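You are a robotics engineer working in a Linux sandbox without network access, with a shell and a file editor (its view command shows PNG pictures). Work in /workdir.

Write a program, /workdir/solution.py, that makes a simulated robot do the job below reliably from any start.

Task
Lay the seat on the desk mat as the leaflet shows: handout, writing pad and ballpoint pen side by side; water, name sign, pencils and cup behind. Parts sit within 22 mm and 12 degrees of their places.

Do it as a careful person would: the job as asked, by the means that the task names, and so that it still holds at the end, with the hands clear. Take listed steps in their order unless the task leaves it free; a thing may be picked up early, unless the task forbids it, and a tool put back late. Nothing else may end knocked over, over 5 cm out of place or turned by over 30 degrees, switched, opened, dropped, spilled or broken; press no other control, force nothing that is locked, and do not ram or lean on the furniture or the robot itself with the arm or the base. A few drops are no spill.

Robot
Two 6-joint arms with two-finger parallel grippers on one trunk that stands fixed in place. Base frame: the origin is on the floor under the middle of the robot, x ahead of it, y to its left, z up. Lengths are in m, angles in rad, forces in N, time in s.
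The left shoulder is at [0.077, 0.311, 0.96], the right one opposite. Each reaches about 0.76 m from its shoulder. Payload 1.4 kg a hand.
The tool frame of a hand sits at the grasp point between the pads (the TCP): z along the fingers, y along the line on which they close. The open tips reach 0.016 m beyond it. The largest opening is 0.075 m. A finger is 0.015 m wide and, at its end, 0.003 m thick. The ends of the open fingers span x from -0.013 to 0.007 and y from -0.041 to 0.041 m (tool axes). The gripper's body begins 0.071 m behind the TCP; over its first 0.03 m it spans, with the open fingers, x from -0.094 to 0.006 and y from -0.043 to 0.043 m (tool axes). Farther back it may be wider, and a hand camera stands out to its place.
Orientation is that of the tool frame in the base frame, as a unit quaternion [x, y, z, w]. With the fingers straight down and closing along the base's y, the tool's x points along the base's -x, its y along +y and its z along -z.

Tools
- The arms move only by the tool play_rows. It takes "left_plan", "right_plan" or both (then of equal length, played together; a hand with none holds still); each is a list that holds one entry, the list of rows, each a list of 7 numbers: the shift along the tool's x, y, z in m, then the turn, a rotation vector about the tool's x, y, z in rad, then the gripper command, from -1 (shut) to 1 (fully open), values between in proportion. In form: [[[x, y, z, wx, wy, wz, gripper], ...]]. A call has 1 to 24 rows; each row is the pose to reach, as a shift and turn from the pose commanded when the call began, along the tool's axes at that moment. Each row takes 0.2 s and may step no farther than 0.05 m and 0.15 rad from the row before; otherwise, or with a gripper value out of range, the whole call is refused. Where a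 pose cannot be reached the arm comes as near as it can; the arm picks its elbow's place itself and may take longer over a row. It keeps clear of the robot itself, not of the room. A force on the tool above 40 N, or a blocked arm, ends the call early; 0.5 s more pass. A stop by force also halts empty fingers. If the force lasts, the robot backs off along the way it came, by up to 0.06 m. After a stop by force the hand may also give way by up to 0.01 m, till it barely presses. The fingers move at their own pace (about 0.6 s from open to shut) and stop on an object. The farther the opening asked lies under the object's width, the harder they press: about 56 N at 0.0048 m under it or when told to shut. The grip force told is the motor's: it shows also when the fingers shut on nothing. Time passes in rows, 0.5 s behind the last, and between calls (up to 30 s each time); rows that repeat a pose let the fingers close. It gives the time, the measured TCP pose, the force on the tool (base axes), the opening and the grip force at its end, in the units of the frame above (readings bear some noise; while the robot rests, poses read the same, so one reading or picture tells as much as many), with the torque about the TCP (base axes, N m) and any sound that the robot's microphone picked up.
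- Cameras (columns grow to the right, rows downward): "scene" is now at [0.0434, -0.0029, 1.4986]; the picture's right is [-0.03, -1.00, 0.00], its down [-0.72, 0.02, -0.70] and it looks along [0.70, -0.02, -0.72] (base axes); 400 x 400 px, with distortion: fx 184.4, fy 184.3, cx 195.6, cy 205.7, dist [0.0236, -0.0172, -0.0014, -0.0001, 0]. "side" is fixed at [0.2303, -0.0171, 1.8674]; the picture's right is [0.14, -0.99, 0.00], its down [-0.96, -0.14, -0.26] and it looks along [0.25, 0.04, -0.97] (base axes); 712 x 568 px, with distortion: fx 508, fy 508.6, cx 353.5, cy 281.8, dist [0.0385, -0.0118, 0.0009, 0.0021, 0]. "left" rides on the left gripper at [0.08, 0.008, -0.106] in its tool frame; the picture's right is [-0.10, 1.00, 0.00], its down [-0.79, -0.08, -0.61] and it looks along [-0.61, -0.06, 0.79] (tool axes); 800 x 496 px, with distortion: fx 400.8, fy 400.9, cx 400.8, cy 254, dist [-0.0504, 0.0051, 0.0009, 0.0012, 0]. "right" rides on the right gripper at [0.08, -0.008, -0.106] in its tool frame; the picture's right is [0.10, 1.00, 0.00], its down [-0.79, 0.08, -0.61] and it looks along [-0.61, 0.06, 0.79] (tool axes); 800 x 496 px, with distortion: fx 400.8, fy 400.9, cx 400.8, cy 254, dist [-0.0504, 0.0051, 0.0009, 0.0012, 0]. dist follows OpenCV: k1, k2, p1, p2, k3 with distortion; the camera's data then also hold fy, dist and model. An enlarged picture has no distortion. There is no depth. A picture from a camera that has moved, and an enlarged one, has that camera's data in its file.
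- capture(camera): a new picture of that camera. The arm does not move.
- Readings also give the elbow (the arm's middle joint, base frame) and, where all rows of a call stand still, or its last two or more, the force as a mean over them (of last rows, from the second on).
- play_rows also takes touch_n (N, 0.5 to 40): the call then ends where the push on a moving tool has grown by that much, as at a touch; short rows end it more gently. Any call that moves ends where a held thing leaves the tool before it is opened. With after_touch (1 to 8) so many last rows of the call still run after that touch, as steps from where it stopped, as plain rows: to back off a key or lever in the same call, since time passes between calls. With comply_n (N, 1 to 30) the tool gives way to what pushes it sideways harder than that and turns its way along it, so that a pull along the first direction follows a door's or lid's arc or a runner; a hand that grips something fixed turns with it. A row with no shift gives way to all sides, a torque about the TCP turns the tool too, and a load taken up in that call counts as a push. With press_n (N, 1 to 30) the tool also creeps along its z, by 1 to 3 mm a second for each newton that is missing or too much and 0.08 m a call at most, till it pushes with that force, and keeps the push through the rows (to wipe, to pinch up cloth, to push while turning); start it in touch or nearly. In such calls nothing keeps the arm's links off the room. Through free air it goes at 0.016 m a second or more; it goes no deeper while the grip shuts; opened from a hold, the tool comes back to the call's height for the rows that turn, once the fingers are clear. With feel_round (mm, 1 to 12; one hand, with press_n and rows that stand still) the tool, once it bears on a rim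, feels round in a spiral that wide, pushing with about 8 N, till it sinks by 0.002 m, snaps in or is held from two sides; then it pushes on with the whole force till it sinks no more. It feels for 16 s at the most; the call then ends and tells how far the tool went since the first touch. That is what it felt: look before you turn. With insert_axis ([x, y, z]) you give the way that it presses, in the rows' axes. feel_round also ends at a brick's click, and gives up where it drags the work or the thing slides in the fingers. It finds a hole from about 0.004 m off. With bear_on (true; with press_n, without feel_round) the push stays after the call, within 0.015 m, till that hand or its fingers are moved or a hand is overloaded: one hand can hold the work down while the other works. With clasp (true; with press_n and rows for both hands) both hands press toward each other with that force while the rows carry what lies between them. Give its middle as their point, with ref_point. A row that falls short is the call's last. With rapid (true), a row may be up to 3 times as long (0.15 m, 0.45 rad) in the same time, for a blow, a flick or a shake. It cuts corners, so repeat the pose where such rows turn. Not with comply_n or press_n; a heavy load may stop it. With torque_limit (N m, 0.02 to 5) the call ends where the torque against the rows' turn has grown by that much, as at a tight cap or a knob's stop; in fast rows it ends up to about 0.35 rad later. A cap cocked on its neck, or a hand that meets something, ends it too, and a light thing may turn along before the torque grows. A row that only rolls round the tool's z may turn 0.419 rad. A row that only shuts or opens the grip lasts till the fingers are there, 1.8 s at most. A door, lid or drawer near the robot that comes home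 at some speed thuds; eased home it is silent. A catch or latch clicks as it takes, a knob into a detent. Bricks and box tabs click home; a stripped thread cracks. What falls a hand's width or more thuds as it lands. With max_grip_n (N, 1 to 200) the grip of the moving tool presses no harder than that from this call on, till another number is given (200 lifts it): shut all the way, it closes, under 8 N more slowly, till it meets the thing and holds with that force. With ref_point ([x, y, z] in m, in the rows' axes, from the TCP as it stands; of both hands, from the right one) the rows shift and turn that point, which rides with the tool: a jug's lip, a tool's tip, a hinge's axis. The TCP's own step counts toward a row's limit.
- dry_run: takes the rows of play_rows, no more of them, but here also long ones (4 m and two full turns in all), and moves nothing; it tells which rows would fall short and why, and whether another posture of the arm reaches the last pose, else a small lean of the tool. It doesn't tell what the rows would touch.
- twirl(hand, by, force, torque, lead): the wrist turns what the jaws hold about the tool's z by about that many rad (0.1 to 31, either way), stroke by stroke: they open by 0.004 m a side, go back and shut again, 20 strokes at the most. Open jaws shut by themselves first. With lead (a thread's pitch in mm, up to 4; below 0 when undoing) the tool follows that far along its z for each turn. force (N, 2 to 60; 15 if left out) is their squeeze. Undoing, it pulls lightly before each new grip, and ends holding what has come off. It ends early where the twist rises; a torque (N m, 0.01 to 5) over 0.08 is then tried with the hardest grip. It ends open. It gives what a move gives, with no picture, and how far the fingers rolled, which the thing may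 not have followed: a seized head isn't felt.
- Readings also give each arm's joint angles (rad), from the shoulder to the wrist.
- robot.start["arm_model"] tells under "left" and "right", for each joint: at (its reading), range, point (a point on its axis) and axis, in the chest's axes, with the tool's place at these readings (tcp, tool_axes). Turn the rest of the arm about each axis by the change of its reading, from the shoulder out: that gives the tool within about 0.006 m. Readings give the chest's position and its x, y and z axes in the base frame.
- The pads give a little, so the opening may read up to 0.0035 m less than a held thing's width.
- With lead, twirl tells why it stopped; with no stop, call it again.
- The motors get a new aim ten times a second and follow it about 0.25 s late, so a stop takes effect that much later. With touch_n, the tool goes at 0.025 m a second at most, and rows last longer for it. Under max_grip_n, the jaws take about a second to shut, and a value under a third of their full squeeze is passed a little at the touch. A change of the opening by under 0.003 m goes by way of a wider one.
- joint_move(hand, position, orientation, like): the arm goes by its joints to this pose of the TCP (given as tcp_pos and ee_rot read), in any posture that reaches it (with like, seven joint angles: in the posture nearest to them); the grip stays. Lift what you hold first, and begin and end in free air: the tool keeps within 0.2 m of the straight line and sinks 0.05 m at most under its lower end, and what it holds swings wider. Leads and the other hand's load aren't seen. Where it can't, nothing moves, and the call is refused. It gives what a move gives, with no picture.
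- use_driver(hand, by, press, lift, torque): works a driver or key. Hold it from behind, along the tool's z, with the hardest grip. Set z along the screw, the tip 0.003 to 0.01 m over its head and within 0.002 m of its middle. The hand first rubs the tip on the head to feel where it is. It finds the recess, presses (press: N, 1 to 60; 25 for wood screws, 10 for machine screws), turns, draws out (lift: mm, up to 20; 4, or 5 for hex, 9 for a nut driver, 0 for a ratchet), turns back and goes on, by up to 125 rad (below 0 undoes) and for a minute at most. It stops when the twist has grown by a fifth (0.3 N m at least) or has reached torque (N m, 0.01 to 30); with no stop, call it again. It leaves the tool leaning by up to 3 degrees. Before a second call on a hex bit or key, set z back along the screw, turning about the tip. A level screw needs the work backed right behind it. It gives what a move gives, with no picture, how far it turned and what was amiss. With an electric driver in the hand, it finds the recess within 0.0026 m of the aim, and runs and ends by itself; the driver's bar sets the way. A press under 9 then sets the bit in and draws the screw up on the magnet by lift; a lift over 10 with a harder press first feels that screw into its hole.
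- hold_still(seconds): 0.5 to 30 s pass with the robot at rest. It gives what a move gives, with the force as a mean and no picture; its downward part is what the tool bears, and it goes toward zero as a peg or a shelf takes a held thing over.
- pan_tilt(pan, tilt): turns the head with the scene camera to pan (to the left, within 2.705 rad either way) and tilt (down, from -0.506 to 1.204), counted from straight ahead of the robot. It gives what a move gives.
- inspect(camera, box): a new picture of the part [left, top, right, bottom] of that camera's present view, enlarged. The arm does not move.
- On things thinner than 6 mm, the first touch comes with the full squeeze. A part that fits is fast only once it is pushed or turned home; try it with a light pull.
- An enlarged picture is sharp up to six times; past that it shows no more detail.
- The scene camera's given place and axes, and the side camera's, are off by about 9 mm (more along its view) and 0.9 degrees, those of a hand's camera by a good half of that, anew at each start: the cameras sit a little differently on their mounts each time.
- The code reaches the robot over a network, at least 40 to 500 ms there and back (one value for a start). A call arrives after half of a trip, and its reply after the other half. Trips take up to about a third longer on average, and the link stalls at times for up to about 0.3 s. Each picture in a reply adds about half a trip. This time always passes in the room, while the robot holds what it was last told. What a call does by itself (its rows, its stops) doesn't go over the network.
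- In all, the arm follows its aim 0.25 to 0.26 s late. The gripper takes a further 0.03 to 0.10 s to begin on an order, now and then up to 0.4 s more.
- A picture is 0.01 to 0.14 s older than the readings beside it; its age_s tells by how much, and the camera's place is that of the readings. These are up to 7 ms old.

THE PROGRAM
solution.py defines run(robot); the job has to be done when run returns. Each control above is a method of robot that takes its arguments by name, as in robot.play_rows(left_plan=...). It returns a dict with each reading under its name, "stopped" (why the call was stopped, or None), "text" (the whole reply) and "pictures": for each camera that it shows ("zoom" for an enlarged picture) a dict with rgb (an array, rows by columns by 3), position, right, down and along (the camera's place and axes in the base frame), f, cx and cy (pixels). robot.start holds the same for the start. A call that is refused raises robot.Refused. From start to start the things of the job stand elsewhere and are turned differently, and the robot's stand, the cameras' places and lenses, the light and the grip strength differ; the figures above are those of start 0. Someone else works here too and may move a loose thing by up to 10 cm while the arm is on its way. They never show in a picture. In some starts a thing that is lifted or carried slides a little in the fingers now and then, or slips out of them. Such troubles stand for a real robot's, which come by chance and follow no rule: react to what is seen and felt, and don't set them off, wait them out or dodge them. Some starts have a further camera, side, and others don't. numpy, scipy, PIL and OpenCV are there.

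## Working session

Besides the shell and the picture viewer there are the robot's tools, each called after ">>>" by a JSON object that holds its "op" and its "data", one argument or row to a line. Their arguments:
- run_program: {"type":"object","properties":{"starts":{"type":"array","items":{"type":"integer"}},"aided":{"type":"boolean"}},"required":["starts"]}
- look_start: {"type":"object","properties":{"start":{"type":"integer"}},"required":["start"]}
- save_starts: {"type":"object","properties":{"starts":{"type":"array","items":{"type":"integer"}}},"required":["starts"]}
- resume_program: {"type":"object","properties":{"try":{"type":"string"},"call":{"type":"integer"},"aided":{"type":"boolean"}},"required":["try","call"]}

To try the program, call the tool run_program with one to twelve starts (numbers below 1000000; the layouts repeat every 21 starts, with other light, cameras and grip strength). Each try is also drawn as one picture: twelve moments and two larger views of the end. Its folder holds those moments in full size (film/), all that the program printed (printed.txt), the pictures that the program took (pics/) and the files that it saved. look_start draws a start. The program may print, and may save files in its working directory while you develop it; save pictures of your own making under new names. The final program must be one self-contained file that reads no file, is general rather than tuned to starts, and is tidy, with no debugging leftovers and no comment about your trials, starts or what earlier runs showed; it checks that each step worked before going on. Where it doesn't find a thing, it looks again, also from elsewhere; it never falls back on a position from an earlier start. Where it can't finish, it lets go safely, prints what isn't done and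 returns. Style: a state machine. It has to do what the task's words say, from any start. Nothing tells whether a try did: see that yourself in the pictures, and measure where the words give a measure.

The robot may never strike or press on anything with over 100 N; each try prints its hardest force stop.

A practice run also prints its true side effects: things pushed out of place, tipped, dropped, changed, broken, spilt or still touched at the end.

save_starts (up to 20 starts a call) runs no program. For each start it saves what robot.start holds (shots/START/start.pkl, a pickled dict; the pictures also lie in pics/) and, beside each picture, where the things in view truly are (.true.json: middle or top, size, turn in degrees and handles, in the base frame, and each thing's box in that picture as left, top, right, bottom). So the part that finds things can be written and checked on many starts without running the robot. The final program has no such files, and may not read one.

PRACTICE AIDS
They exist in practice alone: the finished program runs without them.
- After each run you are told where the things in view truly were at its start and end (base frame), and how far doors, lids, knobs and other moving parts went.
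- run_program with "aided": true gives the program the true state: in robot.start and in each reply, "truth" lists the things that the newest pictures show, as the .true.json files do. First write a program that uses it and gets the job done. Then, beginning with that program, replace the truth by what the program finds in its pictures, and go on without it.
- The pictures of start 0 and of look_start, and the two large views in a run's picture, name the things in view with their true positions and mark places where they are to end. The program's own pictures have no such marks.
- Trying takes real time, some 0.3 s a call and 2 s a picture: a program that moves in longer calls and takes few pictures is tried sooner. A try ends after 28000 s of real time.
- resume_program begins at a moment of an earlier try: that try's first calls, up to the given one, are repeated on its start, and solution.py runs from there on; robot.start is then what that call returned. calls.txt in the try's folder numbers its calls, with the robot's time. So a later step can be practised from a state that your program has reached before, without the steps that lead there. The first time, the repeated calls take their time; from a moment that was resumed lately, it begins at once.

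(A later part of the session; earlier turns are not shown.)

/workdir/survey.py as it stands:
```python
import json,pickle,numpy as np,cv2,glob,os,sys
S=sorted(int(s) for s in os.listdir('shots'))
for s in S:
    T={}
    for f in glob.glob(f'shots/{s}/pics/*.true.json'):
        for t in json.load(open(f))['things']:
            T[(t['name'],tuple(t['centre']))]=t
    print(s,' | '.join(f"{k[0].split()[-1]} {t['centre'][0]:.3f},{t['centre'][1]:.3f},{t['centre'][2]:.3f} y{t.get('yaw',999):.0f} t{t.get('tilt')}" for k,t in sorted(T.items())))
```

```bash
cd /workdir && cat src/80_job.py && cat dev/debug.py dev/rp.py dev/lib.py dev/ed.py dev/p1.py
```

```text
# ---------------------------------------------------------------- the job

HEAD_POSES = [(0.0, 1.05), (0.12, 0.95), (-0.12, 1.15)]
WELL_PLACED = (15 * MM, 7 * DEG)
MOST_ATTEMPTS = 4
IN_HAND = np.array([0.012, 0, 0.012, 0, 0.2, 0])


class State(Enum):
    SET_UP = auto()
    CALIBRATE = auto()
    LOOK = auto()
    CHOOSE = auto()
    PICK = auto()
    CARRY = auto()
    SET_DOWN = auto()
    LAY = auto()
    INSERT = auto()
    HAND_OVER = auto()
    PUSH = auto()
    WITHDRAW = auto()
    RECOVER = auto()
    DONE = auto()


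def tour(postures, start, count):
    """So many postures that differ as much as can be, each followed by the nearest."""
    chosen = [0]
    while len(chosen) < count:
        chosen.append(norm(postures[:, None] - postures[chosen]).min(1).argmax())
    while chosen:
        start = postures[chosen.pop(np.abs(postures[chosen] - start).max(1).argmin())]
        yield start


class Job:
    """The state machine: each state is a method that returns the next one."""

    def __init__(self, robot):
        self.arms = [Arm(robot, name) for name in ("left", "right")]
        self.eyes, self.world = Eyes(robot, self.arms), World()
        self.planner = self.move = None
        self.unseen, self.given_up, self.held = [], [], []

    def run(self):
        state = State.SET_UP
        while state is not State.DONE:
            try:
                state = getattr(self, state.name.lower())()
            except Setback as setback:
                print(f"{state.name}: {setback}")
                state = State.DONE if state in (State.SET_UP, State.RECOVER) else State.RECOVER
        undone = [part.name for part in self.world.parts if not self.is_laid(part)]
        print(f"Not done: {', '.join(undone)}." if undone else "The seat is laid.")

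    # ---- what the states share

    def is_laid(self, part):
        if part.pose is None or part in self.unseen:
            return False
        if part.seats:
            return part.berth in part.seats
        return part.berth is None and bool(np.all(np.less(part.misplacement(), WELL_PLACED)))

    def other(self, arm):
        return self.arms[arm is self.arms[0]]

    def travel(self, arm, goal):
        """Take the arm, with what it holds, to these joint angles."""
        balls, carried = hand_balls(max(arm.opening, arm.gap)), []
        for move in (move for move in self.held if move.arm is arm):
            carried.append(move.thing)
            balls = np.vstack([balls, np.insert(carry(inv(move.hold), move.thing.shape.cloud), 3, 0, axis=1)])
        if np.abs(goal - arm.q).max() > 0.02:
            arm.follow(self.planner.route(arm, goal, balls, self.planner.obstacles(arm, *carried)), 0.7 if carried else 1)

    def sight(self, thing, view):
        """Fit the thing in a view whose camera may be some millimetres off."""
        frame = pose(thing.middle, view.camera[:3, :3])
        return fit_shape(thing.shape, thing.pose, [view], self.world.solids(thing), frame,
                         (0.012, 0.012, 0, 0, 0, 0), np.repeat([1 * MM, 0.006], 3))

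    def let_go(self, move):
        move.arm.open(move.release)
        self.held.remove(move)
        move.arm.move(hovering(move.arm.tool))

    # ---- the states

    def set_up(self):
        for arm in self.arms:
            arm.follow([REST])
        if not any(self.eyes.find_mat(pan, tilt) for pan, tilt in HEAD_POSES):
            raise Setback("the desk mat is not in sight")
        self.planner = Planner(self.world, self.arms, self.eyes.stand)
        self.unseen = self.world.survey(self.eyes.scene_view())
        return State.CALIBRATE

    def calibrate(self):
        for arm in self.arms:
            calibration, fingertips = Calibration(arm), self.eyes.capture(arm.name)
            arm.opening = 0.0
            postures, _ = self.planner.viewpoints(arm, np.zeros(3), (0.3, 0.48), 0.19, 10 * DEG)
            for q in tour(postures, arm.q, 9):
                self.travel(arm, q)
                arm.rest()
                calibration.sight_mat(self.eyes.capture(arm.name), self.world.solids())
                if fingertips and calibration.sightings:
                    calibration.sight_fingertips(fingertips)
                    fingertips = None
            calibration.update()
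            self.travel(arm, REST)
        return State.LOOK

    def look(self):
        self.unseen = self.world.survey(self.eyes.scene_view())
        return State.CHOOSE

    def choose(self):
        to_do = [part for part in self.world.parts if not self.is_laid(part) and part not in self.given_up]
        if not to_do:
            return State.DONE
        thing, keep_clear = to_do[0], []
        if thing.shape is FOOT and thing not in self.unseen and thing.set_down and thing.misplacement()[0] < 0.05:
            if len(to_do) == 1 or to_do[1].shape is not PLATE:
                self.move = thing
                thing.attempts += 1
                if thing.attempts > MOST_ATTEMPTS:
                    self.given_up.append(thing)
                return State.PUSH
            to_do.pop(0)
            thing = to_do[0]
        first = thing
        loose = [part for part in to_do if not part.berth and part not in self.unseen]
        thing.attempts += 1
        move = None if thing in self.unseen or thing.attempts > MOST_ATTEMPTS else self.planner.plan(thing, loose)
        while move and move.blockers:
            loose = [part for part in loose if part is not move.thing]
            keep_clear += move.room_needed()
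            thing = move.blockers[0]
            move = self.planner.plan(thing, loose, to_do[:to_do.index(thing)], keep_clear)
        if not move:
            print(f"No way to lay the {first.name}.")
            self.given_up.append(first)
            return State.CHOOSE
        self.move = move
        return State.PICK

    def pick(self):
        move = self.move
        arm, thing = move.arm, move.thing
        arm.opening = move.grips.opening
        self.travel(arm, arm.solve(hovering(thing.pose @ move.hold)))
        fit = self.sight(thing, self.eyes.hand_view(arm))
        if fit.edges < 0.5 and not thing.berth:
            raise Setback(f"the {thing.name} is no longer where it was")
        tool = (fit.pose if fit.edges >= 0.5 else thing.pose) @ move.hold
        arm.move(hovering(tool, 0.025))
        arm.settle(hovering(tool, 0.025), 1.5 * MM)
        arm.move(tool, pace=0.25)
        arm.settle(tool, 1.5 * MM)
        arm.shut(thing.squeeze)
        print(f'   gap {arm.gap*1e3:.1f}')
        if not move.is_gripped():
            arm.open(move.grips.opening)
            arm.move(hovering(tool))
            raise Setback(f"the fingers missed the {thing.name}")
        for giver in list(self.held):
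            self.let_go(giver)
            self.travel(giver.arm, REST)
        self.held.append(move)
        arm.move(raised(tool, move.start.lift))
        thing.berth = None
        return State.CARRY

    def carry(self):
        move = self.move
        arm, thing = move.arm, move.thing
        lift = 0 if move.end.kind is Kind.AIR else move.end.lift
        self.travel(arm, arm.solve(raised(move.end.pose @ move.hold, lift)))
        if not move.is_gripped():
            raise Setback(f"the {thing.name} has left the fingers")
        view = self.eyes.hand_view(arm)
        thing.pose = arm.tool @ inv(move.hold)
        if thing.is_sheet or thing.shape is PLATE:
            view = self.eyes.scene_view(carry(thing.pose, thing.shape.cloud))
        fit = fit_shape(thing.shape, thing.pose, [view], self.world.solids(thing), arm.tool,
                        IN_HAND, (2 * MM, 0.3 * MM, 2 * MM, 0.005, 0.05, 0.005))
        if fit.quality > World.FOUND and thing.shape is not PENCIL:
            thing.pose = fit.pose
            move.hold = inv(fit.pose) @ arm.tool
        if move.end.kind is Kind.AIR:
            return State.HAND_OVER
        return State.INSERT if move.end.berth else State.LAY if thing.is_sheet else State.SET_DOWN

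    def set_down(self):
        move = self.move
        tool = move.end.pose @ move.hold
        move.arm.move(raised(tool, 8 * MM))
        move.arm.move(raised(tool, -0.5 * MM), pace=0.1)
        move.thing.pose, move.thing.berth = move.end.pose, move.end.berth
        move.thing.set_down = move.end.kind is Kind.PLACE
        self.let_go(move)
        return State.WITHDRAW

    def lay(self):
        move = self.move
        arm, tool = move.arm, move.end.pose @ move.hold
        arm.move(raised(tool, 8 * MM))
        arm.move(raised(tool, -MM), pace=0.1)
        arm.open(WIDEST, rows=8)
        self.held.remove(move)
        move.thing.pose = tipped_up(move.end.pose, -LAY_ANGLE)
        for T in shedding(move.end.pose, tool):
            arm.move(T, pace=0.2)
        arm.move(raised(arm.tool, 0.04))
        return State.WITHDRAW

    def insert(self):
        move = self.move
        arm, thing, seat = move.arm, move.thing, move.end.berth
        watcher, posts = self.other(arm), []
        if thing.shape is PENCIL:
            posts = self.planner.watching_posts(watcher, thing, raised(move.end.pose, seat.depth)[:3, 3])
        search = IN_HAND
        for height in (12, 5, 5, 5, 5, 5, 5):
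            aim = raised(move.end.pose, seat.depth + height * MM)
            arm.move(aim @ inv(thing.pose) @ arm.tool, pace=0.2)
            thing.pose = aim
            views = [self.eyes.hand_view(arm), self.eyes.scene_view(carry(aim, thing.shape.cloud))]
            posts.reverse()
            for q in posts:
                watcher.opening = 0.0
                self.travel(watcher, q)
                views.append(self.eyes.hand_view(watcher, aim[:3, 3]))
            fits = [self.sight(seat.host, view) for view in views]
            for view, fit in zip(views, fits):
                view.camera = seat.host.pose @ inv(fit.pose) @ view.camera
            views = [view for view, fit in zip(views, fits) if fit.quality > World.FOUND and fit.seen > 0.25]
            if not views:
                raise Setback(f"the {seat.host.name} is no longer where it was")
            sigma = np.repeat([2 * MM, 0.02], 3)
            fit = fit_shape(thing.shape, aim, views, self.world.solids(thing), arm.tool, search + [0, 3 * MM, 0, 0, 0, 0], sigma)
            thing.pose, search = fit.pose, 0.3 * IN_HAND
            miss = to_twist(inv(aim) @ fit.pose)
            print('   miss', (miss * [1e3, 1e3, 1e3, 57, 57, 57]).round(1))
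            if height < 6 and np.all(np.abs(miss[:2]) < np.maximum(0.3 * np.array(seat.play[:2]), 0.6 * MM)):
                break
        arm.move(raised(arm.tool, move.end.pose[2, 3] + 1.5 * MM - thing.pose[2, 3]), pace=0.08)
        thing.pose, thing.berth = move.end.pose, seat
        if posts:
            self.eyes.hand_view(watcher, aim[:3, 3])
        self.let_go(move)
        return State.WITHDRAW

    def hand_over(self):
        giver = self.move
        self.move = self.planner.plan(giver.thing, [], arms=[self.other(giver.arm)])
        if not self.move:
            raise Setback(f"the other hand cannot take the {giver.thing.name}")
        return State.PICK

    def push(self):
        thing = self.move
        arm, start, end = self.planner.squaring_push(thing)
        arm.opening = WIDEST
        self.travel(arm, arm.solve(hovering(start)))
        arm.move(start)
        arm.move(end, pace=0.1)
        arm.move(start, hovering(start))
        for part in self.world.parts:
            if part.berth and part.berth.host is thing:
                part.pose = thing.place @ inv(thing.pose) @ part.pose
        thing.pose = thing.place
        return State.WITHDRAW

    def withdraw(self):
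        for arm in self.arms:
            self.travel(arm, REST)
        return State.LOOK

    def recover(self):
        for arm in self.arms:
            arm.rest()
        self.held = [move for move in self.held if move.is_gripped()]
        if self.held:
            self.move = self.held[0]
            self.move.thing.attempts += 1
            return State.CARRY if self.move.thing.attempts < MOST_ATTEMPTS else State.DONE
        return State.WITHDRAW


def run(robot):
    Job(robot).run()
# ---- development only
import pickle as _pickle, time as _time, traceback as _tb
np.set_printoptions(suppress=True, linewidth=200, precision=1)
class _Recorder:
    def __init__(s, robot):
        s.r, s.Refused, s.start, s.log, s.t = robot, robot.Refused, robot.start, [], 0
        s.keep('start', {}, robot.start)
    def keep(s, name, kw, reply):
        if isinstance(reply, dict):
            s.t = reply.get('time', s.t)
            reply = dict(reply, pictures={k: {a: b for a, b in p.items() if a != 'rgb'} for k, p in reply.get('pictures', {}).items()})
        s.log.append((name, kw, reply))
    def __getattr__(s, name):
        def call(**kw):
            try: reply = getattr(s.r, name)(**kw)
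            except s.Refused as e:
                s.keep(name, kw, str(e)); raise
            s.keep(name, kw, reply); return reply
        return call
_R = [None]
_LOG = []
import builtins as _b
def print(*a):
    _LOG.append(' '.join(map(str, a)))
def _mm(T): return (to_twist(T) * [1e3, 1e3, 1e3, 57.3, 57.3, 57.3]).round(1)
def _desc(T): return f'h{np.degrees(np.arctan2(-T[0,1],T[1,1])):.0f}t{np.degrees(np.arccos(-T[2,2])):.0f}'
def _wrap(state):
    name = state.name.lower(); f = getattr(Job, name)
    def g(self):
        m = self.move; x = ''
        if name == 'pick': x = f'{m.thing.name} {m.arm.name} {_desc(m.start.pose@m.hold)}>{_desc(m.end.pose@m.hold)} {m.end.kind.name} {(m.start.pose[:3,3]*1e3).round()}>{(m.end.pose[:3,3]*1e3).round()}'
        if name == 'choose': x = ' '.join('unseen:' + t.name for t in self.unseen)
        if x or name not in ('look', 'choose', 'withdraw'): print(f'#{len(_R[0].log)} t{_R[0].t:.0f} {name} {x}')
        return f(self)
    setattr(Job, name, g)
for _s in State:
    if _s is not State.DONE: _wrap(_s)
_fit_shape = fit_shape
_SHAPES = {id(v): k for k, v in list(globals().items()) if isinstance(v, Shape)}
_HOOK = [None]
def fit_shape(shape, T, views, others, frame, search, sigma):
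    fit = _fit_shape(shape, T, views, others, frame, search, sigma)
    who = _tb.extract_stack(limit=2)[0].name
    if who not in ('fit', 'locate_camera'):
        print(f'   #{len(_R[0].log)} {who} {_SHAPES.get(id(shape))} {fit.edges:.2f}/{fit.colour:.2f}/{fit.seen:.2f}', _mm(inv(frame) @ fit.pose @ inv(T) @ frame))
        if _HOOK[0]: _HOOK[0](who, shape, T, views, others, frame, search, sigma, fit)
    return fit
_update = Calibration.update
def _u(self):
    n = _update(self)
    if _tb.extract_stack(limit=2)[0].name == 'calibrate': print('   agree', n, 'of', len(self.sightings), self.arm.offset * 1e3)
    return n
Calibration.update = _u
def run(robot):
    _R[0] = _Recorder(robot); _R.append(Job(_R[0]))
    try: _R[1].run()
    except Exception: print(_tb.format_exc())
    finally:
        if type(robot).__name__ != 'Replay': 
            _pickle.dump(_R[0].log, open('record.pkl', 'wb')); open('log.txt', 'w').write('\n'.join(_LOG) + '\n')
            _b.print(sum(' recover' in l for l in _LOG), 'setbacks;', _LOG[-1][-200:])
        else: _b.print('\n'.join(_LOG))
"""replay a run with ITS OWN solution.py; dumps every logged fit + surveys to /tmp/fits/<run>/ for offline study"""
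import glob,json,pickle,sys,os,io,contextlib,cv2,numpy as np
def pics(d):
    fs=sorted(glob.glob(d+'/pics/*.png'),key=lambda f:int(os.path.basename(f).split('_')[0]))
    return [f for f in fs if not os.path.basename(f).startswith('000')]
class Replay:
    replay=True
    class Refused(Exception): pass
    def __init__(s,d):
        s.log=pickle.load(open(d+'/record.pkl','rb')); s.i=1; s.files=iter(pics(d)); s.start=s.log[0][2]
        for k,p in s.start['pictures'].items(): p['rgb']=cv2.imread(f'{d}/pics/000_{k}.png')[...,::-1].copy()
    def __getattr__(s,name):
        def call(**kw):
            n,k,r=s.log[s.i]; assert n==name,('diverged',s.i,n,name); s.i+=1
            if isinstance(r,str): raise s.Refused(r)
            return dict(r,pictures={c:dict(p,rgb=cv2.imread(next(s.files))[...,::-1].copy()) for c,p in r['pictures'].items()})
        return call
if __name__=='__main__':
  for run in sys.argv[1:]:
    d='/workdir/runs/'+run; out='/tmp/fits/'+run; os.system(f'rm -rf {out}; mkdir -p {out}')
    G={'__name__':'__main__'}; exec(compile(open(d+'/solution.py').read(),'solution.py','exec'),G); R=Replay(d); cnt=[0]
    def pv(v): return dict(vars(v),image=v.image.astype(np.float16),blockers=[vars(b) for b in v.blockers])
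    def state():
        J=G['_R'][1]
        return dict(things={t.name:(t.pose,None if not t.berth else (t.seats+t.stock).index(t.berth)) for t in J.world.things},stand=J.eyes.stand,bare=J.world.bare_spots,
                    arms=[{k:v for k,v in vars(a).items() if k not in('robot',)} for a in J.arms])
    def dump(kind,**k): cnt[0]+=1; pickle.dump(dict(k,**state()),open(f'{out}/{R.i:04d}_{cnt[0]:03d}_{kind}.pkl','wb'))
    G['_HOOK'][0]=lambda who,shape,T,views,others,frame,search,sigma,fit: dump(f'{who}_{G["_SHAPES"].get(id(shape))}',shape=G['_SHAPES'].get(id(shape)),T=T,views=[pv(v) for v in views],others=[vars(o) for o in others],frame=frame,search=search,sigma=sigma,pose=fit.pose)
    sv=G['World'].survey
    def survey(self,view,*a): dump('survey',views=[pv(view)]); return sv(self,view,*a)
    G['World'].survey=survey
    buf=io.StringIO()
    with contextlib.redirect_stdout(buf): G['run'](R)
    print(run,R.i,'of',len(R.log),'same' if buf.getvalue().strip()==open(d+('/log.txt' if os.path.exists(d+'/log.txt') else '/printed.txt')).read().strip() else buf.getvalue()[-200:])
import glob,json,pickle,sys,time,os
for _f in sorted(glob.glob('/workdir/src/*.py')): exec(compile(open(_f).read(),_f,'exec'))
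np.set_printoptions(suppress=True,linewidth=200,precision=2)
def load(f):
    p=json.load(open(f[:-4]+'.json')); p={k:np.array(v) if isinstance(v,list) else v for k,v in p.items()}; p['rgb']=cv2.imread(f)[...,::-1].copy(); return p
def show(view,items,size=400,pad=25):
    O=[Outline(s,T,view,o) for s,T,o in items]; U=np.vstack([o.pixels for o in O]+[view.project(carry(T,s.middle))[None] for s,T,o in items])
    c=(U.min(0)+U.max(0))/2; k=size/((U.max(0)-U.min(0)).max()+2*pad)
    im=np.nan_to_num(np.exp(view.image)*162-12); im=(np.clip(im/255,0,1)**.7*255).astype('u1')[...,::-1]
    im=cv2.warpAffine(im,np.c_[k*np.eye(2),size/2-k*c],(size,size),flags=cv2.INTER_CUBIC)
    for o in O:
        for u,r in zip(o.pixels,o.rim): cv2.circle(im,tuple((((u-c)*k+size/2)*16).astype(int)),14,(0,255,0) if r else (0,255,255),-1,cv2.LINE_AA,4)
    return im
def sheet(ims,f='pics/a.png',n=4):
    ims=list(ims)+[ims[0]*0]*(-len(ims)%n); cv2.imwrite('/workdir/'+f,np.vstack([np.hstack(ims[i:i+n]) for i in range(0,len(ims),n)]))
def truth(s):
    T={}
    for t in json.load(open(f'/workdir/shots/{s%21}/pics/000_scene.true.json'))['things']:
        n=t['name'].split()[-1]; n={'booklet':'handout','handout':'paper'}.get(n,n); T[n+'2' if n in T else n]=t
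    b=T['sorter']['centre']; m=np.array([round((b[0]+.052)/.05)*.05+.005,round((b[1]+.315)/.05)*.05+.025,.75])
    return T,m
def _obj(c,d): o=c.__new__(c); o.__dict__.update(d); return o
class Rec: pass
def fits(run,pat='*'):
    for f in sorted(glob.glob(f'/tmp/fits/{run}/{pat}.pkl')):
        r=_obj(Rec,pickle.load(open(f,'rb'))); r.name=os.path.basename(f)[:-4]; r.run=f.split('/')[-2]
        r.views=[_obj(View,dict(v,image=v['image'].astype(np.float32),blockers=[_obj(Solid,b) for b in v['blockers']])) for v in r.views]
        if hasattr(r,'others'): r.others=[_obj(Solid,o) for o in r.others]; r.shape=globals().get(r.shape)
        yield r
def world_of(r):
    W=World(); W.bare_spots=r.bare
    for t in W.things: t.pose,b=r.things[t.name]; t.berth=None if b is None else (t.seats+t.stock)[b]
    arms=[_obj(Arm,a) for a in r.arms]
    return W,arms,Planner(W,arms,r.stand)
def label(im,t): cv2.putText(im,t,(3,14),0,.45,(255,0,255),1,cv2.LINE_AA); return im
def whole(view,w=800):
    im=np.nan_to_num(np.exp(view.image)*162-12); im=(np.clip(im/255,0,1)**.7*255).astype('u1')[...,::-1]; return cv2.resize(im,(w,w*im.shape[0]//im.shape[1]))
import glob
def sub(f,a,b):
    f=glob.glob(f'/workdir/src/{f}*')[0] if '/' not in f else '/workdir/'+f
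    s=open(f).read(); assert s.count(a)==1,(f,a,s.count(a)); open(f,'w').write(s.replace(a,b))
def cut(f,a,b,new):
    """replace from the start of a up to (not including) b"""
    f=glob.glob(f'/workdir/src/{f}*')[0] if '/' not in f else '/workdir/'+f
    s=open(f).read(); assert s.count(a)==1,(f,a,s.count(a)); i=s.index(a); j=s.index(b,i+1) if b else len(s); open(f,'w').write(s[:i]+new+s[j:])
from t8 import *
class R: pass
def setup(s):
    r=R(); r.start=pickle.load(open(f'shots/{s}/start.pkl','rb')); Tr,m=truth(s); arms=[Arm(r,h) for h in('left','right')]; W=World()
    for a in arms: a.foot=pose(-m)@a.foot_on_robot; a.q=REST.copy()
    for t in W.things:
        n=NM.get(t.name,t.name); T=nominal(n,Tr,m)[1]
        if t.stock: t.berth=t.stock[n=='pencil2']; t.pose=t.berth.pose
        else: t.pose=W.rested(t,T)
    W.bare_spots=grid(np.arange(-0.14, 0.04, 0.03), np.arange(-0.6, -0.48, 0.03), [0])
    return W,arms,Planner(W,arms,pose(-m)),m
def desc(T): return f'h{np.degrees(np.arctan2(-T[0,1],T[1,1])):.0f}t{np.degrees(np.arccos(-T[2,2])):.0f}'
if __name__=='__main__':
  for s in map(int,sys.argv[1:]):
    W,arms,P,m=setup(s); todo=list(W.parts); out=f'== {s} {m[:2]} '; t0=time.time()
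    for it in range(30):
        if not todo: break
        t=todo[0]; loose=[p for p in todo if not p.berth]; mv=P.plan(t,loose); keep=[]
        while mv and mv.blockers:
            loose=[p for p in loose if p is not mv.thing]
            keep+=mv.thing.solids(mv.end.pose)+mv.thing.solids(mv.thing.final_pose)+[x.at(hovering(st.pose@mv.hold,d)) for st in (mv.start,mv.end) for d in (0,.05) for x in hand_solids(WIDEST)]
            t=mv.blockers[0]; mv=P.plan(t,loose,todo[:todo.index(t)],keep)
        n=NM.get(t.name,t.name)
        if not mv:
            out+=f'**{n} FAIL** '; t.pose=t.final_pose; t.berth=t.seats[0] if t.seats else None; todo.remove(t); continue
        a=mv.arm; A,B=mv.start.pose@mv.hold,mv.end.pose@mv.hold
        try:
            k=len(P.route(a,a.solve(hovering(A)),hand_balls(mv.grips.opening),P.obstacles(a))); a.q=a.solve(raised(A,mv.start.lift))
            k=len(P.route(a,a.solve(raised(B,mv.end.lift)),np.vstack([hand_balls(mv.grips.width[1]),np.c_[carry(inv(mv.hold),t.shape.cloud),np.zeros(len(t.shape.cloud))]]),P.obstacles(a,t)))
        except Setback: k='NOROUTE'
        a.q=REST.copy(); t.pose,t.berth=mv.end.pose,mv.end.berth
        if t.is_sheet: t.pose=tipped_up(t.pose,-LAY_ANGLE)
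        w=((t.pose[:2,3]-(t.place[:2,3] if mv.end.kind is Kind.PLACE and not t.seats else 0))*1e3).round().astype(int)
        out+=f'{n}:{a.name[0].upper()} {desc(A)}>{desc(B)}'+('' if mv.end.kind is Kind.PLACE else ' '+mv.end.kind.name)+(f' {w[0]},{w[1]}' if w.any() and not t.berth else '')+(f' y{np.degrees(t.misplacement()[1]):.0f}' if n=='foot' else '')+(f' {k}' if k=='NOROUTE' else '')+' | '
        if mv.end.kind is Kind.PLACE: todo.remove(t)
    print(out,round(time.time()-t0),'s')
```

```bash
cd /workdir && cp -r src /tmp/src_ctx3 && python survey.py 2>/dev/null | head -60; cat dev/t8.py | head -30; ls runs | tr '\n' ' '
```

```text
0 pen 0.642,0.435,0.770 y93 t90 | pad 0.512,-0.231,0.832 y97 t90 | holder 0.477,0.127,0.771 y113 t0 | cup 0.389,0.383,0.792 y-102 t10 | booklet 0.514,-0.186,0.832 y94 t90 | plate 0.511,-0.276,0.798 y-2 t0 | sorter 0.511,-0.266,0.771 y-92 t0 | pencil 0.416,-0.333,0.831 y-92 t0 | pencil 0.452,-0.334,0.831 y-92 t0 | block 0.500,-0.063,0.770 y-33 t0 | bottle 0.511,-0.446,0.817 y98 t0 | board 0.565,0.389,0.758 y-87 t0 | foot 0.564,0.235,0.764 y90 t0
1 pen 0.553,0.380,0.770 y92 t90 | pad 0.390,-0.291,0.832 y104 t90 | holder 0.502,0.164,0.771 y-86 t0 | cup 0.298,0.354,0.792 y169 t10 | booklet 0.386,-0.246,0.832 y102 t90 | plate 0.395,-0.336,0.798 y6 t0 | sorter 0.394,-0.326,0.771 y-84 t0 | pencil 0.309,-0.405,0.831 y-84 t0 | pencil 0.345,-0.401,0.831 y-84 t0 | block 0.457,-0.119,0.770 y-91 t0 | bottle 0.564,-0.115,0.820 y-5 t0 | board 0.475,0.337,0.758 y-88 t0 | foot 0.510,0.249,0.763 y-177 t5
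2 pen 0.636,0.334,0.770 y96 t90 | pad 0.496,-0.331,0.832 y93 t90 | holder 0.618,0.014,0.771 y114 t0 | cup 0.416,0.293,0.793 y130 t0 | booklet 0.501,-0.286,0.832 y90 t90 | plate 0.492,-0.376,0.798 y-6 t0 | sorter 0.493,-0.366,0.771 y-96 t0 | pencil 0.394,-0.425,0.831 y-96 t0 | pencil 0.429,-0.429,0.831 y-96 t0 | block 0.384,-0.164,0.769 y107 t6 | bottle 0.703,-0.262,0.818 y-118 t3 | board 0.561,0.285,0.758 y-84 t0 | foot 0.520,0.037,0.764 y95 t0
3 pen 0.582,0.380,0.770 y86 t90 | pad 0.463,-0.283,0.832 y100 t90 | holder 0.671,0.054,0.771 y-127 t5 | mat 0.505,0.025,0.751 y-90 t0 | cup 0.389,0.380,0.793 y-166 t0 | booklet 0.462,-0.238,0.832 y98 t90 | plate 0.464,-0.328,0.798 y1 t0 | sorter 0.464,-0.318,0.771 y-89 t0 | pencil 0.373,-0.390,0.831 y-89 t0 | pencil 0.409,-0.389,0.831 y-89 t0 | block 0.346,-0.146,0.770 y-157 t0 | bottle 0.663,-0.143,0.820 y-173 t0 | board 0.500,0.345,0.758 y-94 t0 | foot 0.486,0.034,0.764 y-77 t0
4 pen 0.491,0.269,0.770 y91 t90 | pad 0.337,-0.375,0.832 y96 t90 | holder 0.550,-0.009,0.771 y97 t0 | cup 0.328,0.233,0.793 y171 t0 | booklet 0.340,-0.328,0.832 y87 t93 | plate 0.335,-0.420,0.798 y-3 t0 | sorter 0.336,-0.410,0.771 y-93 t0 | pencil 0.240,-0.475,0.831 y-93 t0 | pencil 0.276,-0.477,0.831 y-93 t0 | block 0.341,-0.579,0.767 y25 t0 | bottle 0.506,-0.324,0.818 y-15 t4 | board 0.412,0.227,0.758 y-89 t0 | foot 0.457,0.325,0.761 y-11 t0
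5 pen 0.590,0.388,0.770 y91 t90 | pad 0.436,-0.307,0.832 y101 t90 | holder 0.642,0.201,0.771 y-28 t0 | cup 0.420,0.332,0.793 y-146 t0 | booklet 0.434,-0.262,0.832 y99 t90 | plate 0.437,-0.352,0.798 y2 t0 | sorter 0.437,-0.342,0.771 y-88 t0 | pencil 0.348,-0.415,0.831 y-88 t0 | pencil 0.384,-0.414,0.831 y-88 t0 | block 0.528,-0.158,0.770 y82 t0 | bottle 0.580,-0.331,0.818 y103 t4 | board 0.511,0.347,0.758 y-89 t0 | foot 0.478,-0.001,0.764 y-74 t0
6 pen 0.566,0.367,0.770 y90 t90 | pad 0.446,-0.307,0.832 y105 t90 | holder 0.532,0.046,0.771 y30 t0 | cup 0.384,0.328,0.793 y-105 t0 | booklet 0.441,-0.262,0.832 y103 t90 | plate 0.451,-0.352,0.798 y6 t0 | sorter 0.450,-0.342,0.771 y-84 t0 | pencil 0.366,-0.422,0.831 y-84 t0 | pencil 0.402,-0.418,0.831 y-84 t0 | block 0.598,-0.089,0.770 y-37 t0 | bottle 0.416,-0.164,0.820 y92 t0 | board 0.486,0.326,0.758 y-90 t0 | foot 0.424,0.035,0.764 y99 t0
7 pen 0.534,0.421,0.770 y90 t90 | pad 0.386,-0.231,0.832 y98 t90 | holder 0.487,0.150,0.771 y126 t0 | cup 0.313,0.398,0.793 y-86 t0 | booklet 0.387,-0.186,0.832 y99 t90 | plate 0.385,-0.276,0.798 y-1 t0 | sorter 0.385,-0.266,0.771 y-91 t0 | pencil 0.292,-0.335,0.831 y-91 t0 | pencil 0.328,-0.335,0.831 y-91 t0 | block 0.652,-0.146,0.767 y158 t0 | bottle 0.548,-0.461,0.776 y-151 t90 | board 0.455,0.380,0.758 y-90 t0 | foot 0.570,0.327,0.766 y81 t0
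8 pen 0.522,0.484,0.770 y90 t90 | pad 0.398,-0.177,0.832 y105 t90 | holder 0.428,0.256,0.771 y20 t0 | cup 0.308,0.462,0.793 y-43 t0 | booklet 0.397,-0.132,0.832 y151 t90 | plate 0.400,-0.222,0.798 y2 t0 | sorter 0.400,-0.212,0.771 y-88 t0 | pencil 0.310,-0.285,0.831 y-88 t0 | pencil 0.346,-0.284,0.831 y-88 t0 | block 0.383,-0.339,0.771 y86 t9 | bottle 0.370,-0.489,0.817 y64 t0 | board 0.442,0.443,0.758 y-90 t0 | foot 0.536,0.122,0.764 y55 t0
9 pen 0.654,0.281,0.770 y88 t90 | pad 0.489,-0.376,0.832 y93 t90 | holder 0.541,0.044,0.771 y-45 t0 | cup 0.449,0.247,0.793 y-92 t0 | booklet 0.494,-0.332,0.832 y91 t90 | plate 0.485,-0.421,0.798 y-6 t0 | sorter 0.486,-0.411,0.771 y-96 t0 | pencil 0.387,-0.472,0.831 y-96 t0 | pencil 0.423,-0.475,0.831 y-96 t0 | block 0.449,-0.244,0.770 y18 t0 | bottle 0.619,-0.245,0.820 y-107 t0 | board 0.574,0.243,0.758 y-92 t0 | foot 0.726,0.173,0.766 y61 t2
10 pen 0.623,0.439,0.770 y91 t90 | pad 0.482,-0.226,0.832 y98 t90 | holder 0.404,0.273,0.771 y83 t0 | cup 0.419,0.393,0.793 y-89 t0 | booklet 0.483,-0.181,0.832 y96 t90 | plate 0.482,-0.271,0.798 y-1 t0 | sorter 0.482,-0.261,0.771 y-91 t0 | pencil 0.389,-0.330,0.831 y-91 t0 | pencil 0.425,-0.330,0.831 y-91 t0 | block 0.433,-0.462,0.767 y66 t0 | bottle 0.742,-0.042,0.818 y55 t4 | board 0.544,0.396,0.758 y-89 t0 | foot 0.721,0.152,0.764 y94 t8
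11 pen 0.584,0.421,0.770 y90 t90 | pad 0.448,-0.230,0.832 y99 t90 | holder 0.539,0.091,0.771 y148 t0 | cup 0.456,0.403,0.793 y66 t0 | booklet 0.448,-0.185,0.832 y96 t90 | plate 0.448,-0.275,0.798 y0 t0 | sorter 0.448,-0.265,0.771 y-90 t0 | pencil 0.356,-0.335,0.831 y-90 t0 | pencil 0.392,-0.335,0.831 y-90 t0 | block 0.632,-0.122,0.770 y44 t0 | bottle 0.541,-0.460,0.817 y-68 t0 | board 0.505,0.380,0.758 y-90 t0 | foot 0.553,0.336,0.766 y-105 t0
12 pen 0.534,0.421,0.770 y90 t90 | pad 0.398,-0.230,0.832 y99 t90 | handout 0.685,-0.286,0.750 y999 tNone | handout 0.688,-0.293,0.751 y999 tNone | holder 0.296,0.246,0.771 y161 t0 | mat 0.455,0.075,0.751 y-90 t0 | cup 0.400,0.394,0.793 y139 t0 | booklet 0.398,-0.185,0.832 y96 t90 | plate 0.398,-0.275,0.798 y0 t0 | sorter 0.398,-0.265,0.771 y-90 t0 | pencil 0.306,-0.335,0.831 y-90 t0 | pencil 0.342,-0.335,0.831 y-90 t0 | block 0.387,-0.150,0.769 y-1 t6 | bottle 0.328,-0.430,0.817 y58 t0 | board 0.455,0.380,0.758 y-90 t0 | foot 0.582,0.274,0.765 y103 t1
13 pen 0.535,0.348,0.770 y98 t90 | pad 0.398,-0.330,0.832 y99 t90 | holder 0.599,0.092,0.771 y-65 t0 | cup 0.339,0.278,0.793 y-82 t0 | booklet 0.398,-0.285,0.832 y96 t90 | plate 0.398,-0.375,0.798 y0 t0 | sorter 0.398,-0.365,0.771 y-90 t0 | pencil 0.306,-0.435,0.831 y-90 t0 | pencil 0.342,-0.435,0.831 y-90 t0 | block 0.571,-0.230,0.770 y48 t0 | bottle 0.495,-0.507,0.817 y180 t0 | board 0.463,0.296,0.758 y-82 t0 | foot 0.430,0.071,0.764 y-106 t0
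14 pen 0.584,0.371,0.770 y90 t90 | pad 0.455,-0.286,0.832 y101 t90 | holder 0.427,0.222,0.771 y172 t0 | mat 0.505,0.025,0.751 y-90 t0 | cup 0.414,0.318,0.793 y-84 t0 | booklet 0.453,-0.241,0.832 y98 t90 | plate 0.457,-0.331,0.798 y2 t0 | sorter 0.456,-0.321,0.771 y-88 t0 | pencil 0.367,-0.394,0.831 y-88 t0 | pencil 0.403,-0.393,0.831 y-88 t0 | block 0.634,-0.199,0.769 y-76 t4 | bottle 0.501,-0.148,0.820 y-142 t0 | board 0.505,0.330,0.758 y-90 t0 | foot 0.636,0.284,0.766 y76 t0
15 pen 0.510,0.346,0.770 y89 t90 | pad 0.345,-0.352,0.832 y103 t90 | handout 0.635,-0.386,0.750 y999 tNone | handout 0.638,-0.393,0.751 y999 tNone | holder 0.445,0.236,0.772 y36 t6 | mat 0.405,-0.025,0.751 y-90 t0 | cup 0.305,0.308,0.793 y-91 t0 | booklet 0.341,-0.307,0.832 y103 t90 | plate 0.348,-0.397,0.798 y5 t0 | sorter 0.347,-0.387,0.771 y-85 t0 | pencil 0.262,-0.465,0.831 y-85 t0 | pencil 0.298,-0.462,0.831 y-85 t0 | block 0.248,-0.160,0.770 y9 t0 | bottle 0.444,-0.156,0.820 y-161 t0 | board 0.430,0.306,0.758 y-91 t0 | foot 0.297,0.129,0.764 y59 t0
16 pen 0.550,0.346,0.770 y87 t90 | pad 0.391,-0.347,0.832 y98 t90 | handout 0.685,-0.386,0.750 y999 tNone | handout 0.688,-0.393,0.751 y999 tNone | holder 0.617,0.159,0.772 y-147 t5 | mat 0.455,-0.025,0.751 y-90 t0 | cup 0.354,0.302,0.793 y-146 t0 | booklet 0.391,-0.302,0.832 y96 t90 | plate 0.390,-0.392,0.798 y-1 t0 | sorter 0.390,-0.382,0.771 y-91 t0 | pencil 0.298,-0.451,0.831 y-91 t0 | pencil 0.334,-0.452,0.831 y-91 t0 | block 0.399,-0.565,0.767 y-36 t0 | bottle 0.579,-0.115,0.820 y-82 t0 | board 0.469,0.309,0.758 y-93 t0 | foot 0.482,0.123,0.764 y39 t0
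17 pen 0.578,0.376,0.770 y93 t90 | pad 0.448,-0.280,0.832 y99 t90 | holder 0.654,0.174,0.771 y-121 t0 | cup 0.363,0.335,0.793 y-46 t0 | booklet 0.448,-0.235,0.832 y96 t90 | plate 0.448,-0.325,0.798 y0 t0 | sorter 0.448,-0.315,0.771 y-90 t0 | pencil 0.356,-0.385,0.831 y-90 t0 | pencil 0.392,-0.385,0.831 y-90 t0 | block 0.621,-0.356,0.770 y-63 t0 | bottle 0.540,-0.195,0.819 y109 t6 | board 0.501,0.331,0.758 y-87 t0 | foot 0.497,0.168,0.764 y-155 t0
18 pen 0.602,0.387,0.770 y90 t90 | pad 0.455,-0.303,0.832 y91 t90 | holder 0.492,0.157,0.771 y78 t0 | cup 0.398,0.344,0.793 y-90 t0 | booklet 0.461,-0.259,0.832 y89 t90 | plate 0.449,-0.348,0.798 y-8 t0 | sorter 0.451,-0.338,0.771 y-98 t0 | pencil 0.350,-0.395,0.831 y-98 t0 | pencil 0.386,-0.400,0.831 y-98 t0 | block 0.541,-0.164,0.770 y-169 t0 | bottle 0.594,-0.093,0.820 y-121 t0 | board 0.523,0.345,0.758 y-90 t0 | foot 0.611,0.181,0.764 y-159 t0
19 pen 0.522,0.351,0.770 y98 t90 | pad 0.398,-0.330,0.832 y99 t90 | handout 0.685,-0.386,0.750 y999 tNone | handout 0.688,-0.393,0.751 y999 tNone | holder 0.514,0.180,0.771 y97 t0 | mat 0.455,-0.025,0.751 y-90 t0 | cup 0.364,0.301,0.793 y-17 t0 | booklet 0.398,-0.285,0.832 y96 t90 | plate 0.398,-0.375,0.798 y0 t0 | sorter 0.398,-0.365,0.771 y-90 t0 | pencil 0.306,-0.435,0.831 y-90 t0 | pencil 0.342,-0.435,0.831 y-90 t0 | block 0.613,-0.214,0.770 y156 t0 | bottle 0.470,-0.517,0.817 y-163 t0 | board 0.449,0.299,0.758 y-82 t0 | foot 0.371,0.086,0.764 y-19 t0
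from t2 import *
NM={'serving board':'board','paper sorter':'sorter','sign foot':'foot','name plate':'plate','pencil block':'block','first pencil':'pencil','second pencil':'pencil2','cup holder':'holder'}
def report(W,v,s):
    Tr,m=truth(s); out=''
    for t in W.things:
        n=NM.get(t.name,t.name)
        if t.pose is None: out+=f'{n} MISSING | '; continue
        e=min([t.middle-(np.array(Tr[k]['centre'])-m) for k in Tr if k.rstrip('2')==n.rstrip('2')],key=norm); f=W.fit(t,[v],t.pose,t.berth)
        out+=f'{n}{"*" if t.berth else ""} {f.edges:.2f}/{f.colour:.2f}/{f.seen:.1f} {norm(e[:2])*1e3:.1f} | '.replace('0.','.')
    print(out)
if __name__=='__main__':
  for d,s in (('004_start0',0),('007_start4',4),('007_start112',112),('007_start1010',1010),('006_start16',16),('006_start1009',1009)):
    Tr,m=truth(s); Z=[load(f) for f in sorted(glob.glob(f'runs/{d}/pics/*zoom.png'))]; Z=[z for z in Z if z['rgb'].shape[0]==400]
    cam=pose(-m)@stated_camera(Z[0]); p=stitch(Z); v=View(p,cam,table_colour(p,cam)); f=locate_camera(v,[],3*DEG); f=locate_camera(v,[],0)
    W=World(); t=time.time(); miss=W.survey(v); t1=time.time(); W.survey(v); print(s,[x.name for x in miss],round(t1-t,1),round(time.time()-t1,1)); report(W,v,s)
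002_start1 003_start0 004_start0 005_start0 006_start1009 006_start112 006_start16 006_start4 007_start1010 007_start112 007_start4 008_start15 008_start4 009_start21 009_start22 009_start23 009_start28 009_start29 009_start33 009_start37 009_start40 010_start23 
```

```bash
cd /workdir && (OMP_NUM_THREADS=1 timeout 560 python dev/p1.py 0 1 2 3 4 5 6 7 8 9 > /tmp/pa.txt 2>&1 &) ; OMP_NUM_THREADS=1 timeout 560 python dev/p1.py 10 11 12 13 14 15 16 17 18 19 > /tmp/pb.txt 2>&1; sleep 5; cat /tmp/pa.txt /tmp/pb.txt
```

```text
== 10 [0.56 0.08] holder:L h83t30>h-0t30 ASIDE 89,308 | handout:R h-1t20>h-0t67 | pad:R h-1t20>h-0t67 | pen:L h1t40>h-0t40 | **foot FAIL** **plate FAIL** bottle:L h-20t90>h-15t90 | block:R h-24t55>h-0t55 0,-5 | pencil:R h44t55>h30t55 | pencil2:L h-61t70>h-15t70 | holder:L h15t30>h-45t30 ASIDE 0,-60 | holder:R h90t55>h60t55 | cup:L h61t70>h-15t70 |  6 s
== 11 [0.51 0.08] holder:R h13t40>h15t40 ASIDE -110,-600 | handout:R h-0t10>h-0t65 0,-5 | pad:R h-0t10>h-0t65 | pen:L h-0t20>h-0t20 0,5 | foot:L h75t45>h-78t45 -11,0 y12 | plate:R h-0t40>h90t40 AIR -145,-115 | plate:L h-90t60>h-78t60 | bottle:R h-23t30>h45t30 ASIDE -81,-30 | bottle:L h-30t30>h-0t30 | block:R h44t35>h45t35 ASIDE 10,-600 | block:R h-45t45>h-0t45 0,-5 | pencil:R h45t55>h30t55 | pencil2:R h45t55>h30t55 | holder:R h-45t50>h75t50 | cup:L h51t65>h-0t65 |  6 s
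== 12 [0.46 0.08] holder:R h116t45>h30t45 ASIDE 10,-600 | handout:R h-0t10>h-0t65 | pad:R h-0t0>h-0t65 | pen:L h-0t15>h-0t15 | foot:L h103t19>h90t20 y0 | plate:R h-0t30>h90t30 AIR -95,-35 | plate:L h-90t60>h-90t60 | bottle:R h28t70>h45t70 -13,-5 | block:L h-91t49>h-0t40 -9,-5 | pencil:L h-75t60>h-30t60 | pencil2:L h-60t60>h-30t60 | holder:R h-120t35>h75t35 | cup:L h64t65>h15t65 |  7 s
== 13 [ 0.46 -0.03] foot:R h74t15>h-30t15 ASIDE -20,-570 y60 | handout:R h-0t10>h-0t65 | pad:R h-0t10>h-0t65 | pen:L h8t45>h-4t45 -5,5 | holder:L h-20t25>h-60t25 ASIDE 0,-60 | foot:R h-30t45>h87t45 -9,0 y3 | plate:R h-0t50>h87t50 | bottle:R h-45t60>h45t60 | block:R h48t35>h90t35 -5,0 | pencil:R h30t55>h15t55 | pencil2:R h-75t55>h-30t55 | holder:R h60t30>h75t30 | cup:R h68t45>h30t45 |  13 s
== 14 [0.51 0.03] holder:R h22t50>h45t50 ASIDE -50,-570 | handout:R h2t10>h-0t65 | pad:R h2t40>h-0t71 0,5 | bottle:R h23t30>h-15t30 ASIDE 40,-510 | cup:L h6t20>h-45t20 ASIDE -54,-60 | pen:L h-0t45>h-0t45 | **foot FAIL** **plate FAIL** bottle:R h-15t80>h45t80 | cup:R h30t20>h-15t20 ASIDE 40,-510 | block:R h14t41>h-0t40 -9,-5 | pencil:R h32t55>h30t55 | pencil2:R h-58t55>h75t55 | holder:R h-0t50>h75t50 | cup:R h-15t45>h30t45 |  14 s
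== 15 [ 0.41 -0.03] foot:R h59t10>h-45t10 ASIDE -140,-570 y45 | handout:R h5t10>h-0t65 | bottle:R h19t30>h-45t30 ASIDE 10,-600 | block:R h9t5>h15t5 ASIDE -20,-510 | pad:R h5t0>h-0t65 | pen:L h-1t40>h-0t40 0,5 | foot:R h-45t35>h90t35 y0 | plate:R h5t40>h90t40 | bottle:R h-45t50>h45t50 | block:R h15t35>h90t35 | pencil:R h20t55>h30t55 | pencil2:R h20t55>h75t55 | holder:R h51t45>h-30t40 ASIDE -50,-570 | holder:R h-15t0>h-60t0 | cup:R h74t50>h15t50 |  11 s
== 16 [ 0.46 -0.03] foot:R h39t35>h-30t35 ASIDE -140,-600 y60 | handout:R h-1t10>h-0t65 | pad:R h-1t10>h-0t65 | pen:L h-3t50>h-0t50 0,5 | foot:R h-30t30>h78t30 -17,0 y12 | plate:R h-1t40>h78t40 | holder:L h18t31>h15t35 ASIDE -27,-60 | bottle:L h-37t60>h-15t60 | block:R h-126t20>h-0t20 0,-5 | pencil:R h29t55>h15t55 | pencil2:R h-76t55>h-30t55 | holder:R h15t35>h75t35 | cup:R h64t50>h15t50 |  13 s
== 17 [0.51 0.03] handout:R h-0t10>h-0t65 0,5 | pad:R h-0t40>h-0t71 | pen:L h3t45>h-0t45 | foot:L h25t45>h-75t45 -14,0 y15 | plate:R h-0t40>h90t40 AIR -145,-65 | plate:L h-90t50>h-75t50 | holder:L h14t35>h-0t35 ASIDE -81,90 | bottle:L h-41t65>h-15t60 | block:R h27t45>h-0t45 0,-5 | pencil:R h-75t55>h30t55 | pencil2:R h30t55>h60t55 | holder:R h30t50>h75t50 | cup:R h59t60>h15t60 |  9 s
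== 18 [0.51 0.03] foot:L h21t25>h-0t25 ASIDE 98,305 y90 | handout:R h-8t10>h-0t65 | pad:R h-8t30>h-0t69 -9,0 | pen:L h-0t40>h4t40 -5,5 | foot:L h-0t45>h-75t45 -14,0 y15 | plate:R h-8t50>h90t50 AIR -145,-65 | plate:L h-90t50>h-75t50 | bottle:L h-31t60>h-15t60 | block:R h101t45>h-0t45 0,-5 | pencil:R h-68t55>h30t55 | pencil2:R h22t55>h60t55 | holder:L h63t0>h-135t0 ASIDE -108,-30 | holder:R h30t35>h60t35 | cup:R h60t70>h30t70 |  10 s
== 19 [ 0.46 -0.03] holder:R h52t45>h-45t45 ASIDE -110,-570 | handout:R h-0t10>h-0t65 -9,0 | pad:R h-0t10>h-0t65 | cup:R h58t55>h-15t55 ASIDE 40,-600 | pen:L h8t50>h-0t50 | foot:L h-19t45>h-90t45 -6,0 y0 | plate:R h-0t60>h90t60 | bottle:R h-13t60>h45t60 | block:R h-24t45>h90t45 | pencil:R h30t55>h15t55 | pencil2:R h30t70>h-0t70 | holder:R h30t20>h-60t20 -5,-5 | cup:R h-30t25>h15t25 |  6 s
```

```bash
cd /workdir && sleep 20; cat /tmp/pa.txt; cat runs/009_start21/log.txt | head -120
```

```text
== 0 [0.56 0.08] foot:L h-90t30>h-0t30 ASIDE 91,288 y90 | holder:L h68t0>h-15t0 ASIDE -69,295 | handout:R h-2t20>h-0t67 | block:L h-33t25>h-75t25 ASIDE -108,90 | pad:R h-2t20>h-0t67 | pen:L h3t35>h-0t35 | holder:L h30t10>h-60t10 ASIDE -81,-30 | foot:L h-0t50>h-72t50 -17,0 y18 | plate:R h-2t50>h90t50 AIR -195,-115 | plate:L h-90t60>h-72t60 | bottle:R h-22t40>h30t40 ASIDE 27,-60 | bottle:L h-30t50>h-0t50 | holder:R h75t20>h-30t20 ASIDE -110,-600 | block:L h15t55>h-0t55 | pencil:R h28t55>h30t55 | pencil2:R h-47t70>h-0t70 | holder:R h-30t40>h41t40 -9,-5 | cup:L h-42t70>h-19t65 |  17 s
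== 1 [0.46 0.03] holder:R h49t45>h-60t45 ASIDE 40,-600 | handout:R h6t10>h-0t65 | block:R h89t20>h30t20 ASIDE -81,120 | pad:R h6t10>h-0t65 | pen:L h2t35>h-0t35 | foot:L h3t45>h-93t45 -9,0 y3 | plate:R h6t30>h90t30 AIR -95,15 | plate:L h-90t60>h-93t60 | bottle:L h-35t50>h-15t50 | block:R h30t50>h90t50 | pencil:R h36t55>h30t55 | pencil2:R h-69t55>h75t55 | holder:R h-30t30>h75t30 | cup:R h79t57>h15t55 |  10 s
== 2 [ 0.56 -0.03] foot:L h-85t25>h15t25 ASIDE 69,286 y75 | holder:R h69t55>h-60t55 ASIDE -110,-600 | handout:R h-6t20>h-0t67 | pad:R h-6t20>h-0t67 | pen:L h6t25>h-45t25 ASIDE -131,-10 | pen:R h-45t0>h-0t0 | foot:L h15t50>h-69t50 -14,0 y21 | plate:R h-6t50>h90t50 AIR -195,-15 | plate:L h-90t60>h-69t60 | bottle:R h-13t90>h30t90 | block:R h17t51>h-0t45 -5,0 | pencil:R h24t55>h15t55 | pencil2:R h-51t60>h-15t60 | holder:R h15t10>h-135t10 ASIDE -140,-600 | holder:R h-30t40>h45t40 -5,0 | cup:R h55t60>h15t60 |  11 s
== 3 [0.51 0.03] foot:R h103t30>h-0t30 ASIDE -110,-570 y90 | handout:R h1t10>h-0t65 | pad:R h1t10>h-0t65 0,5 | cup:L h14t20>h-30t20 ASIDE -81,90 | pen:L h-4t35>h-0t35 -5,5 | foot:R h-0t50>h78t50 -17,0 y12 | plate:R h1t60>h78t60 | bottle:L h-38t80>h-15t80 | block:L h-67t55>h4t55 -5,-5 | pencil:R h31t55>h19t55 | pencil2:R h-59t55>h-11t55 | **holder FAIL** cup:R h45t40>h45t40 |  10 s
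== 4 [ 0.41 -0.08] handout:R h-3t0>h-0t65 | pad:R h-3t10>h-0t65 | pen:L h1t5>h-30t5 ASIDE -88,155 | pen:R h-30t0>h-0t0 | holder:R h52t25>h-75t25 ASIDE -20,-600 | foot:L h-11t5>h87t5 -3,0 y3 | plate:R h-3t30>h87t30 | bottle:R h-0t50>h45t50 | block:R h25t5>h-90t5 | pencil:R h12t55>h15t55 | pencil2:R h-93t55>h-15t55 | holder:R h-0t10>h-60t10 | cup:R h66t40>h30t40 |  9 s
== 5 [ 0.51 -0.03] foot:R h106t15>h-15t15 ASIDE -80,-540 y75 | handout:R h2t10>h-0t65 | block:R h-8t30>h-15t30 ASIDE 40,-600 | pad:R h2t10>h-0t65 0,5 | **pen FAIL** foot:R h-15t45>h78t45 -17,0 y12 | plate:R h2t60>h78t60 | bottle:R h-2t70>h45t70 -13,-5 | block:R h-15t55>h4t55 -5,-5 | pencil:R h-73t55>h19t55 | pencil2:R h-58t55>h-26t55 | holder:L h-58t53>h-75t50 ASIDE -27,-60 | holder:R h105t40>h60t40 | cup:R h64t70>h0t70 |  8 s
== 6 [ 0.51 -0.03] foot:R h99t10>h-15t10 ASIDE -80,-540 y75 | holder:R h75t30>h-60t30 ASIDE 40,-600 | handout:R h6t0>h-0t65 | bottle:R h17t30>h-30t30 ASIDE 40,-510 | pad:R h6t10>h-0t65 -13,0 | cup:L h-0t20>h-30t20 ASIDE -54,90 | pen:L h-0t50>h-4t50 0,5 | foot:R h-15t45>h78t45 -17,0 y12 | plate:R h6t60>h78t60 | bottle:R h-15t80>h60t80 | block:R h53t50>h4t50 -13,-5 | pencil:R h-69t55>h19t55 | pencil2:R h-54t55>h-11t55 | holder:R h-60t30>h-90t30 ASIDE 10,-570 | holder:R h30t50>h75t50 | cup:R h45t45>h45t45 |  10 s
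== 7 [0.46 0.08] holder:R h81t45>h30t45 ASIDE -80,-570 | handout:R h-1t10>h-0t65 | pad:R h-1t10>h-0t65 | pen:L h-0t20>h-0t20 | foot:L h-99t20>h90t20 y0 | plate:R h-1t30>h90t30 AIR -95,-35 | plate:L h-90t60>h-90t60 | bottle:R h-61t20>h-120t20 ASIDE 73,-542 | bottle:R h-120t0>h45t90 | block:R h-22t50>h90t50 -5,0 | pencil:L h-76t55>h-30t55 | pencil2:L h-61t60>h-15t60 | holder:R h-120t30>h75t30 | cup:L h79t55>h0t55 |  7 s
== 8 [0.46 0.12] handout:R h2t10>h-0t65 | foot:L h-125t0>h-105t0 ASIDE 108,120 y15 | pad:R h2t10>h-0t65 | pen:L h-0t10>h-0t10 | foot:L h-105t15>h93t15 -3,0 y3 | plate:R h2t30>h90t30 AIR -95,-85 | plate:L h-90t50>h-87t50 | bottle:R h-26t30>h60t30 ASIDE -108,-30 | bottle:L h-30t30>h-0t30 | block:R h-94t8>h-105t0 ASIDE 40,-570 | block:R h-15t50>h-0t50 0,-5 | pencil:L h-73t55>h-30t55 | pencil2:L h-58t55>h-15t55 | holder:L h65t0>h-75t0 ASIDE 0,-30 | holder:R h45t40>h75t40 | cup:L h92t50>h15t50 |  11 s
== 9 [ 0.56 -0.08] handout:R h-6t20>h-0t67 | pad:R h-6t20>h-0t67 0,5 | pen:L h-2t35>h-0t35 ASIDE -98,0 | block:R h18t0>h45t0 ASIDE -140,-510 | pen:R h-0t15>h-0t15 -5,0 | **foot FAIL** **plate FAIL** bottle:R h13t80>h45t80 | block:R h-45t50>h-0t50 0,-5 | pencil:R h9t55>h15t55 | pencil2:R h-6t55>h30t55 | holder:R h90t40>h45t40 | cup:R h58t55>h15t55 |  6 scat: runs/009_start21/log.txt: No such file or directory
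```

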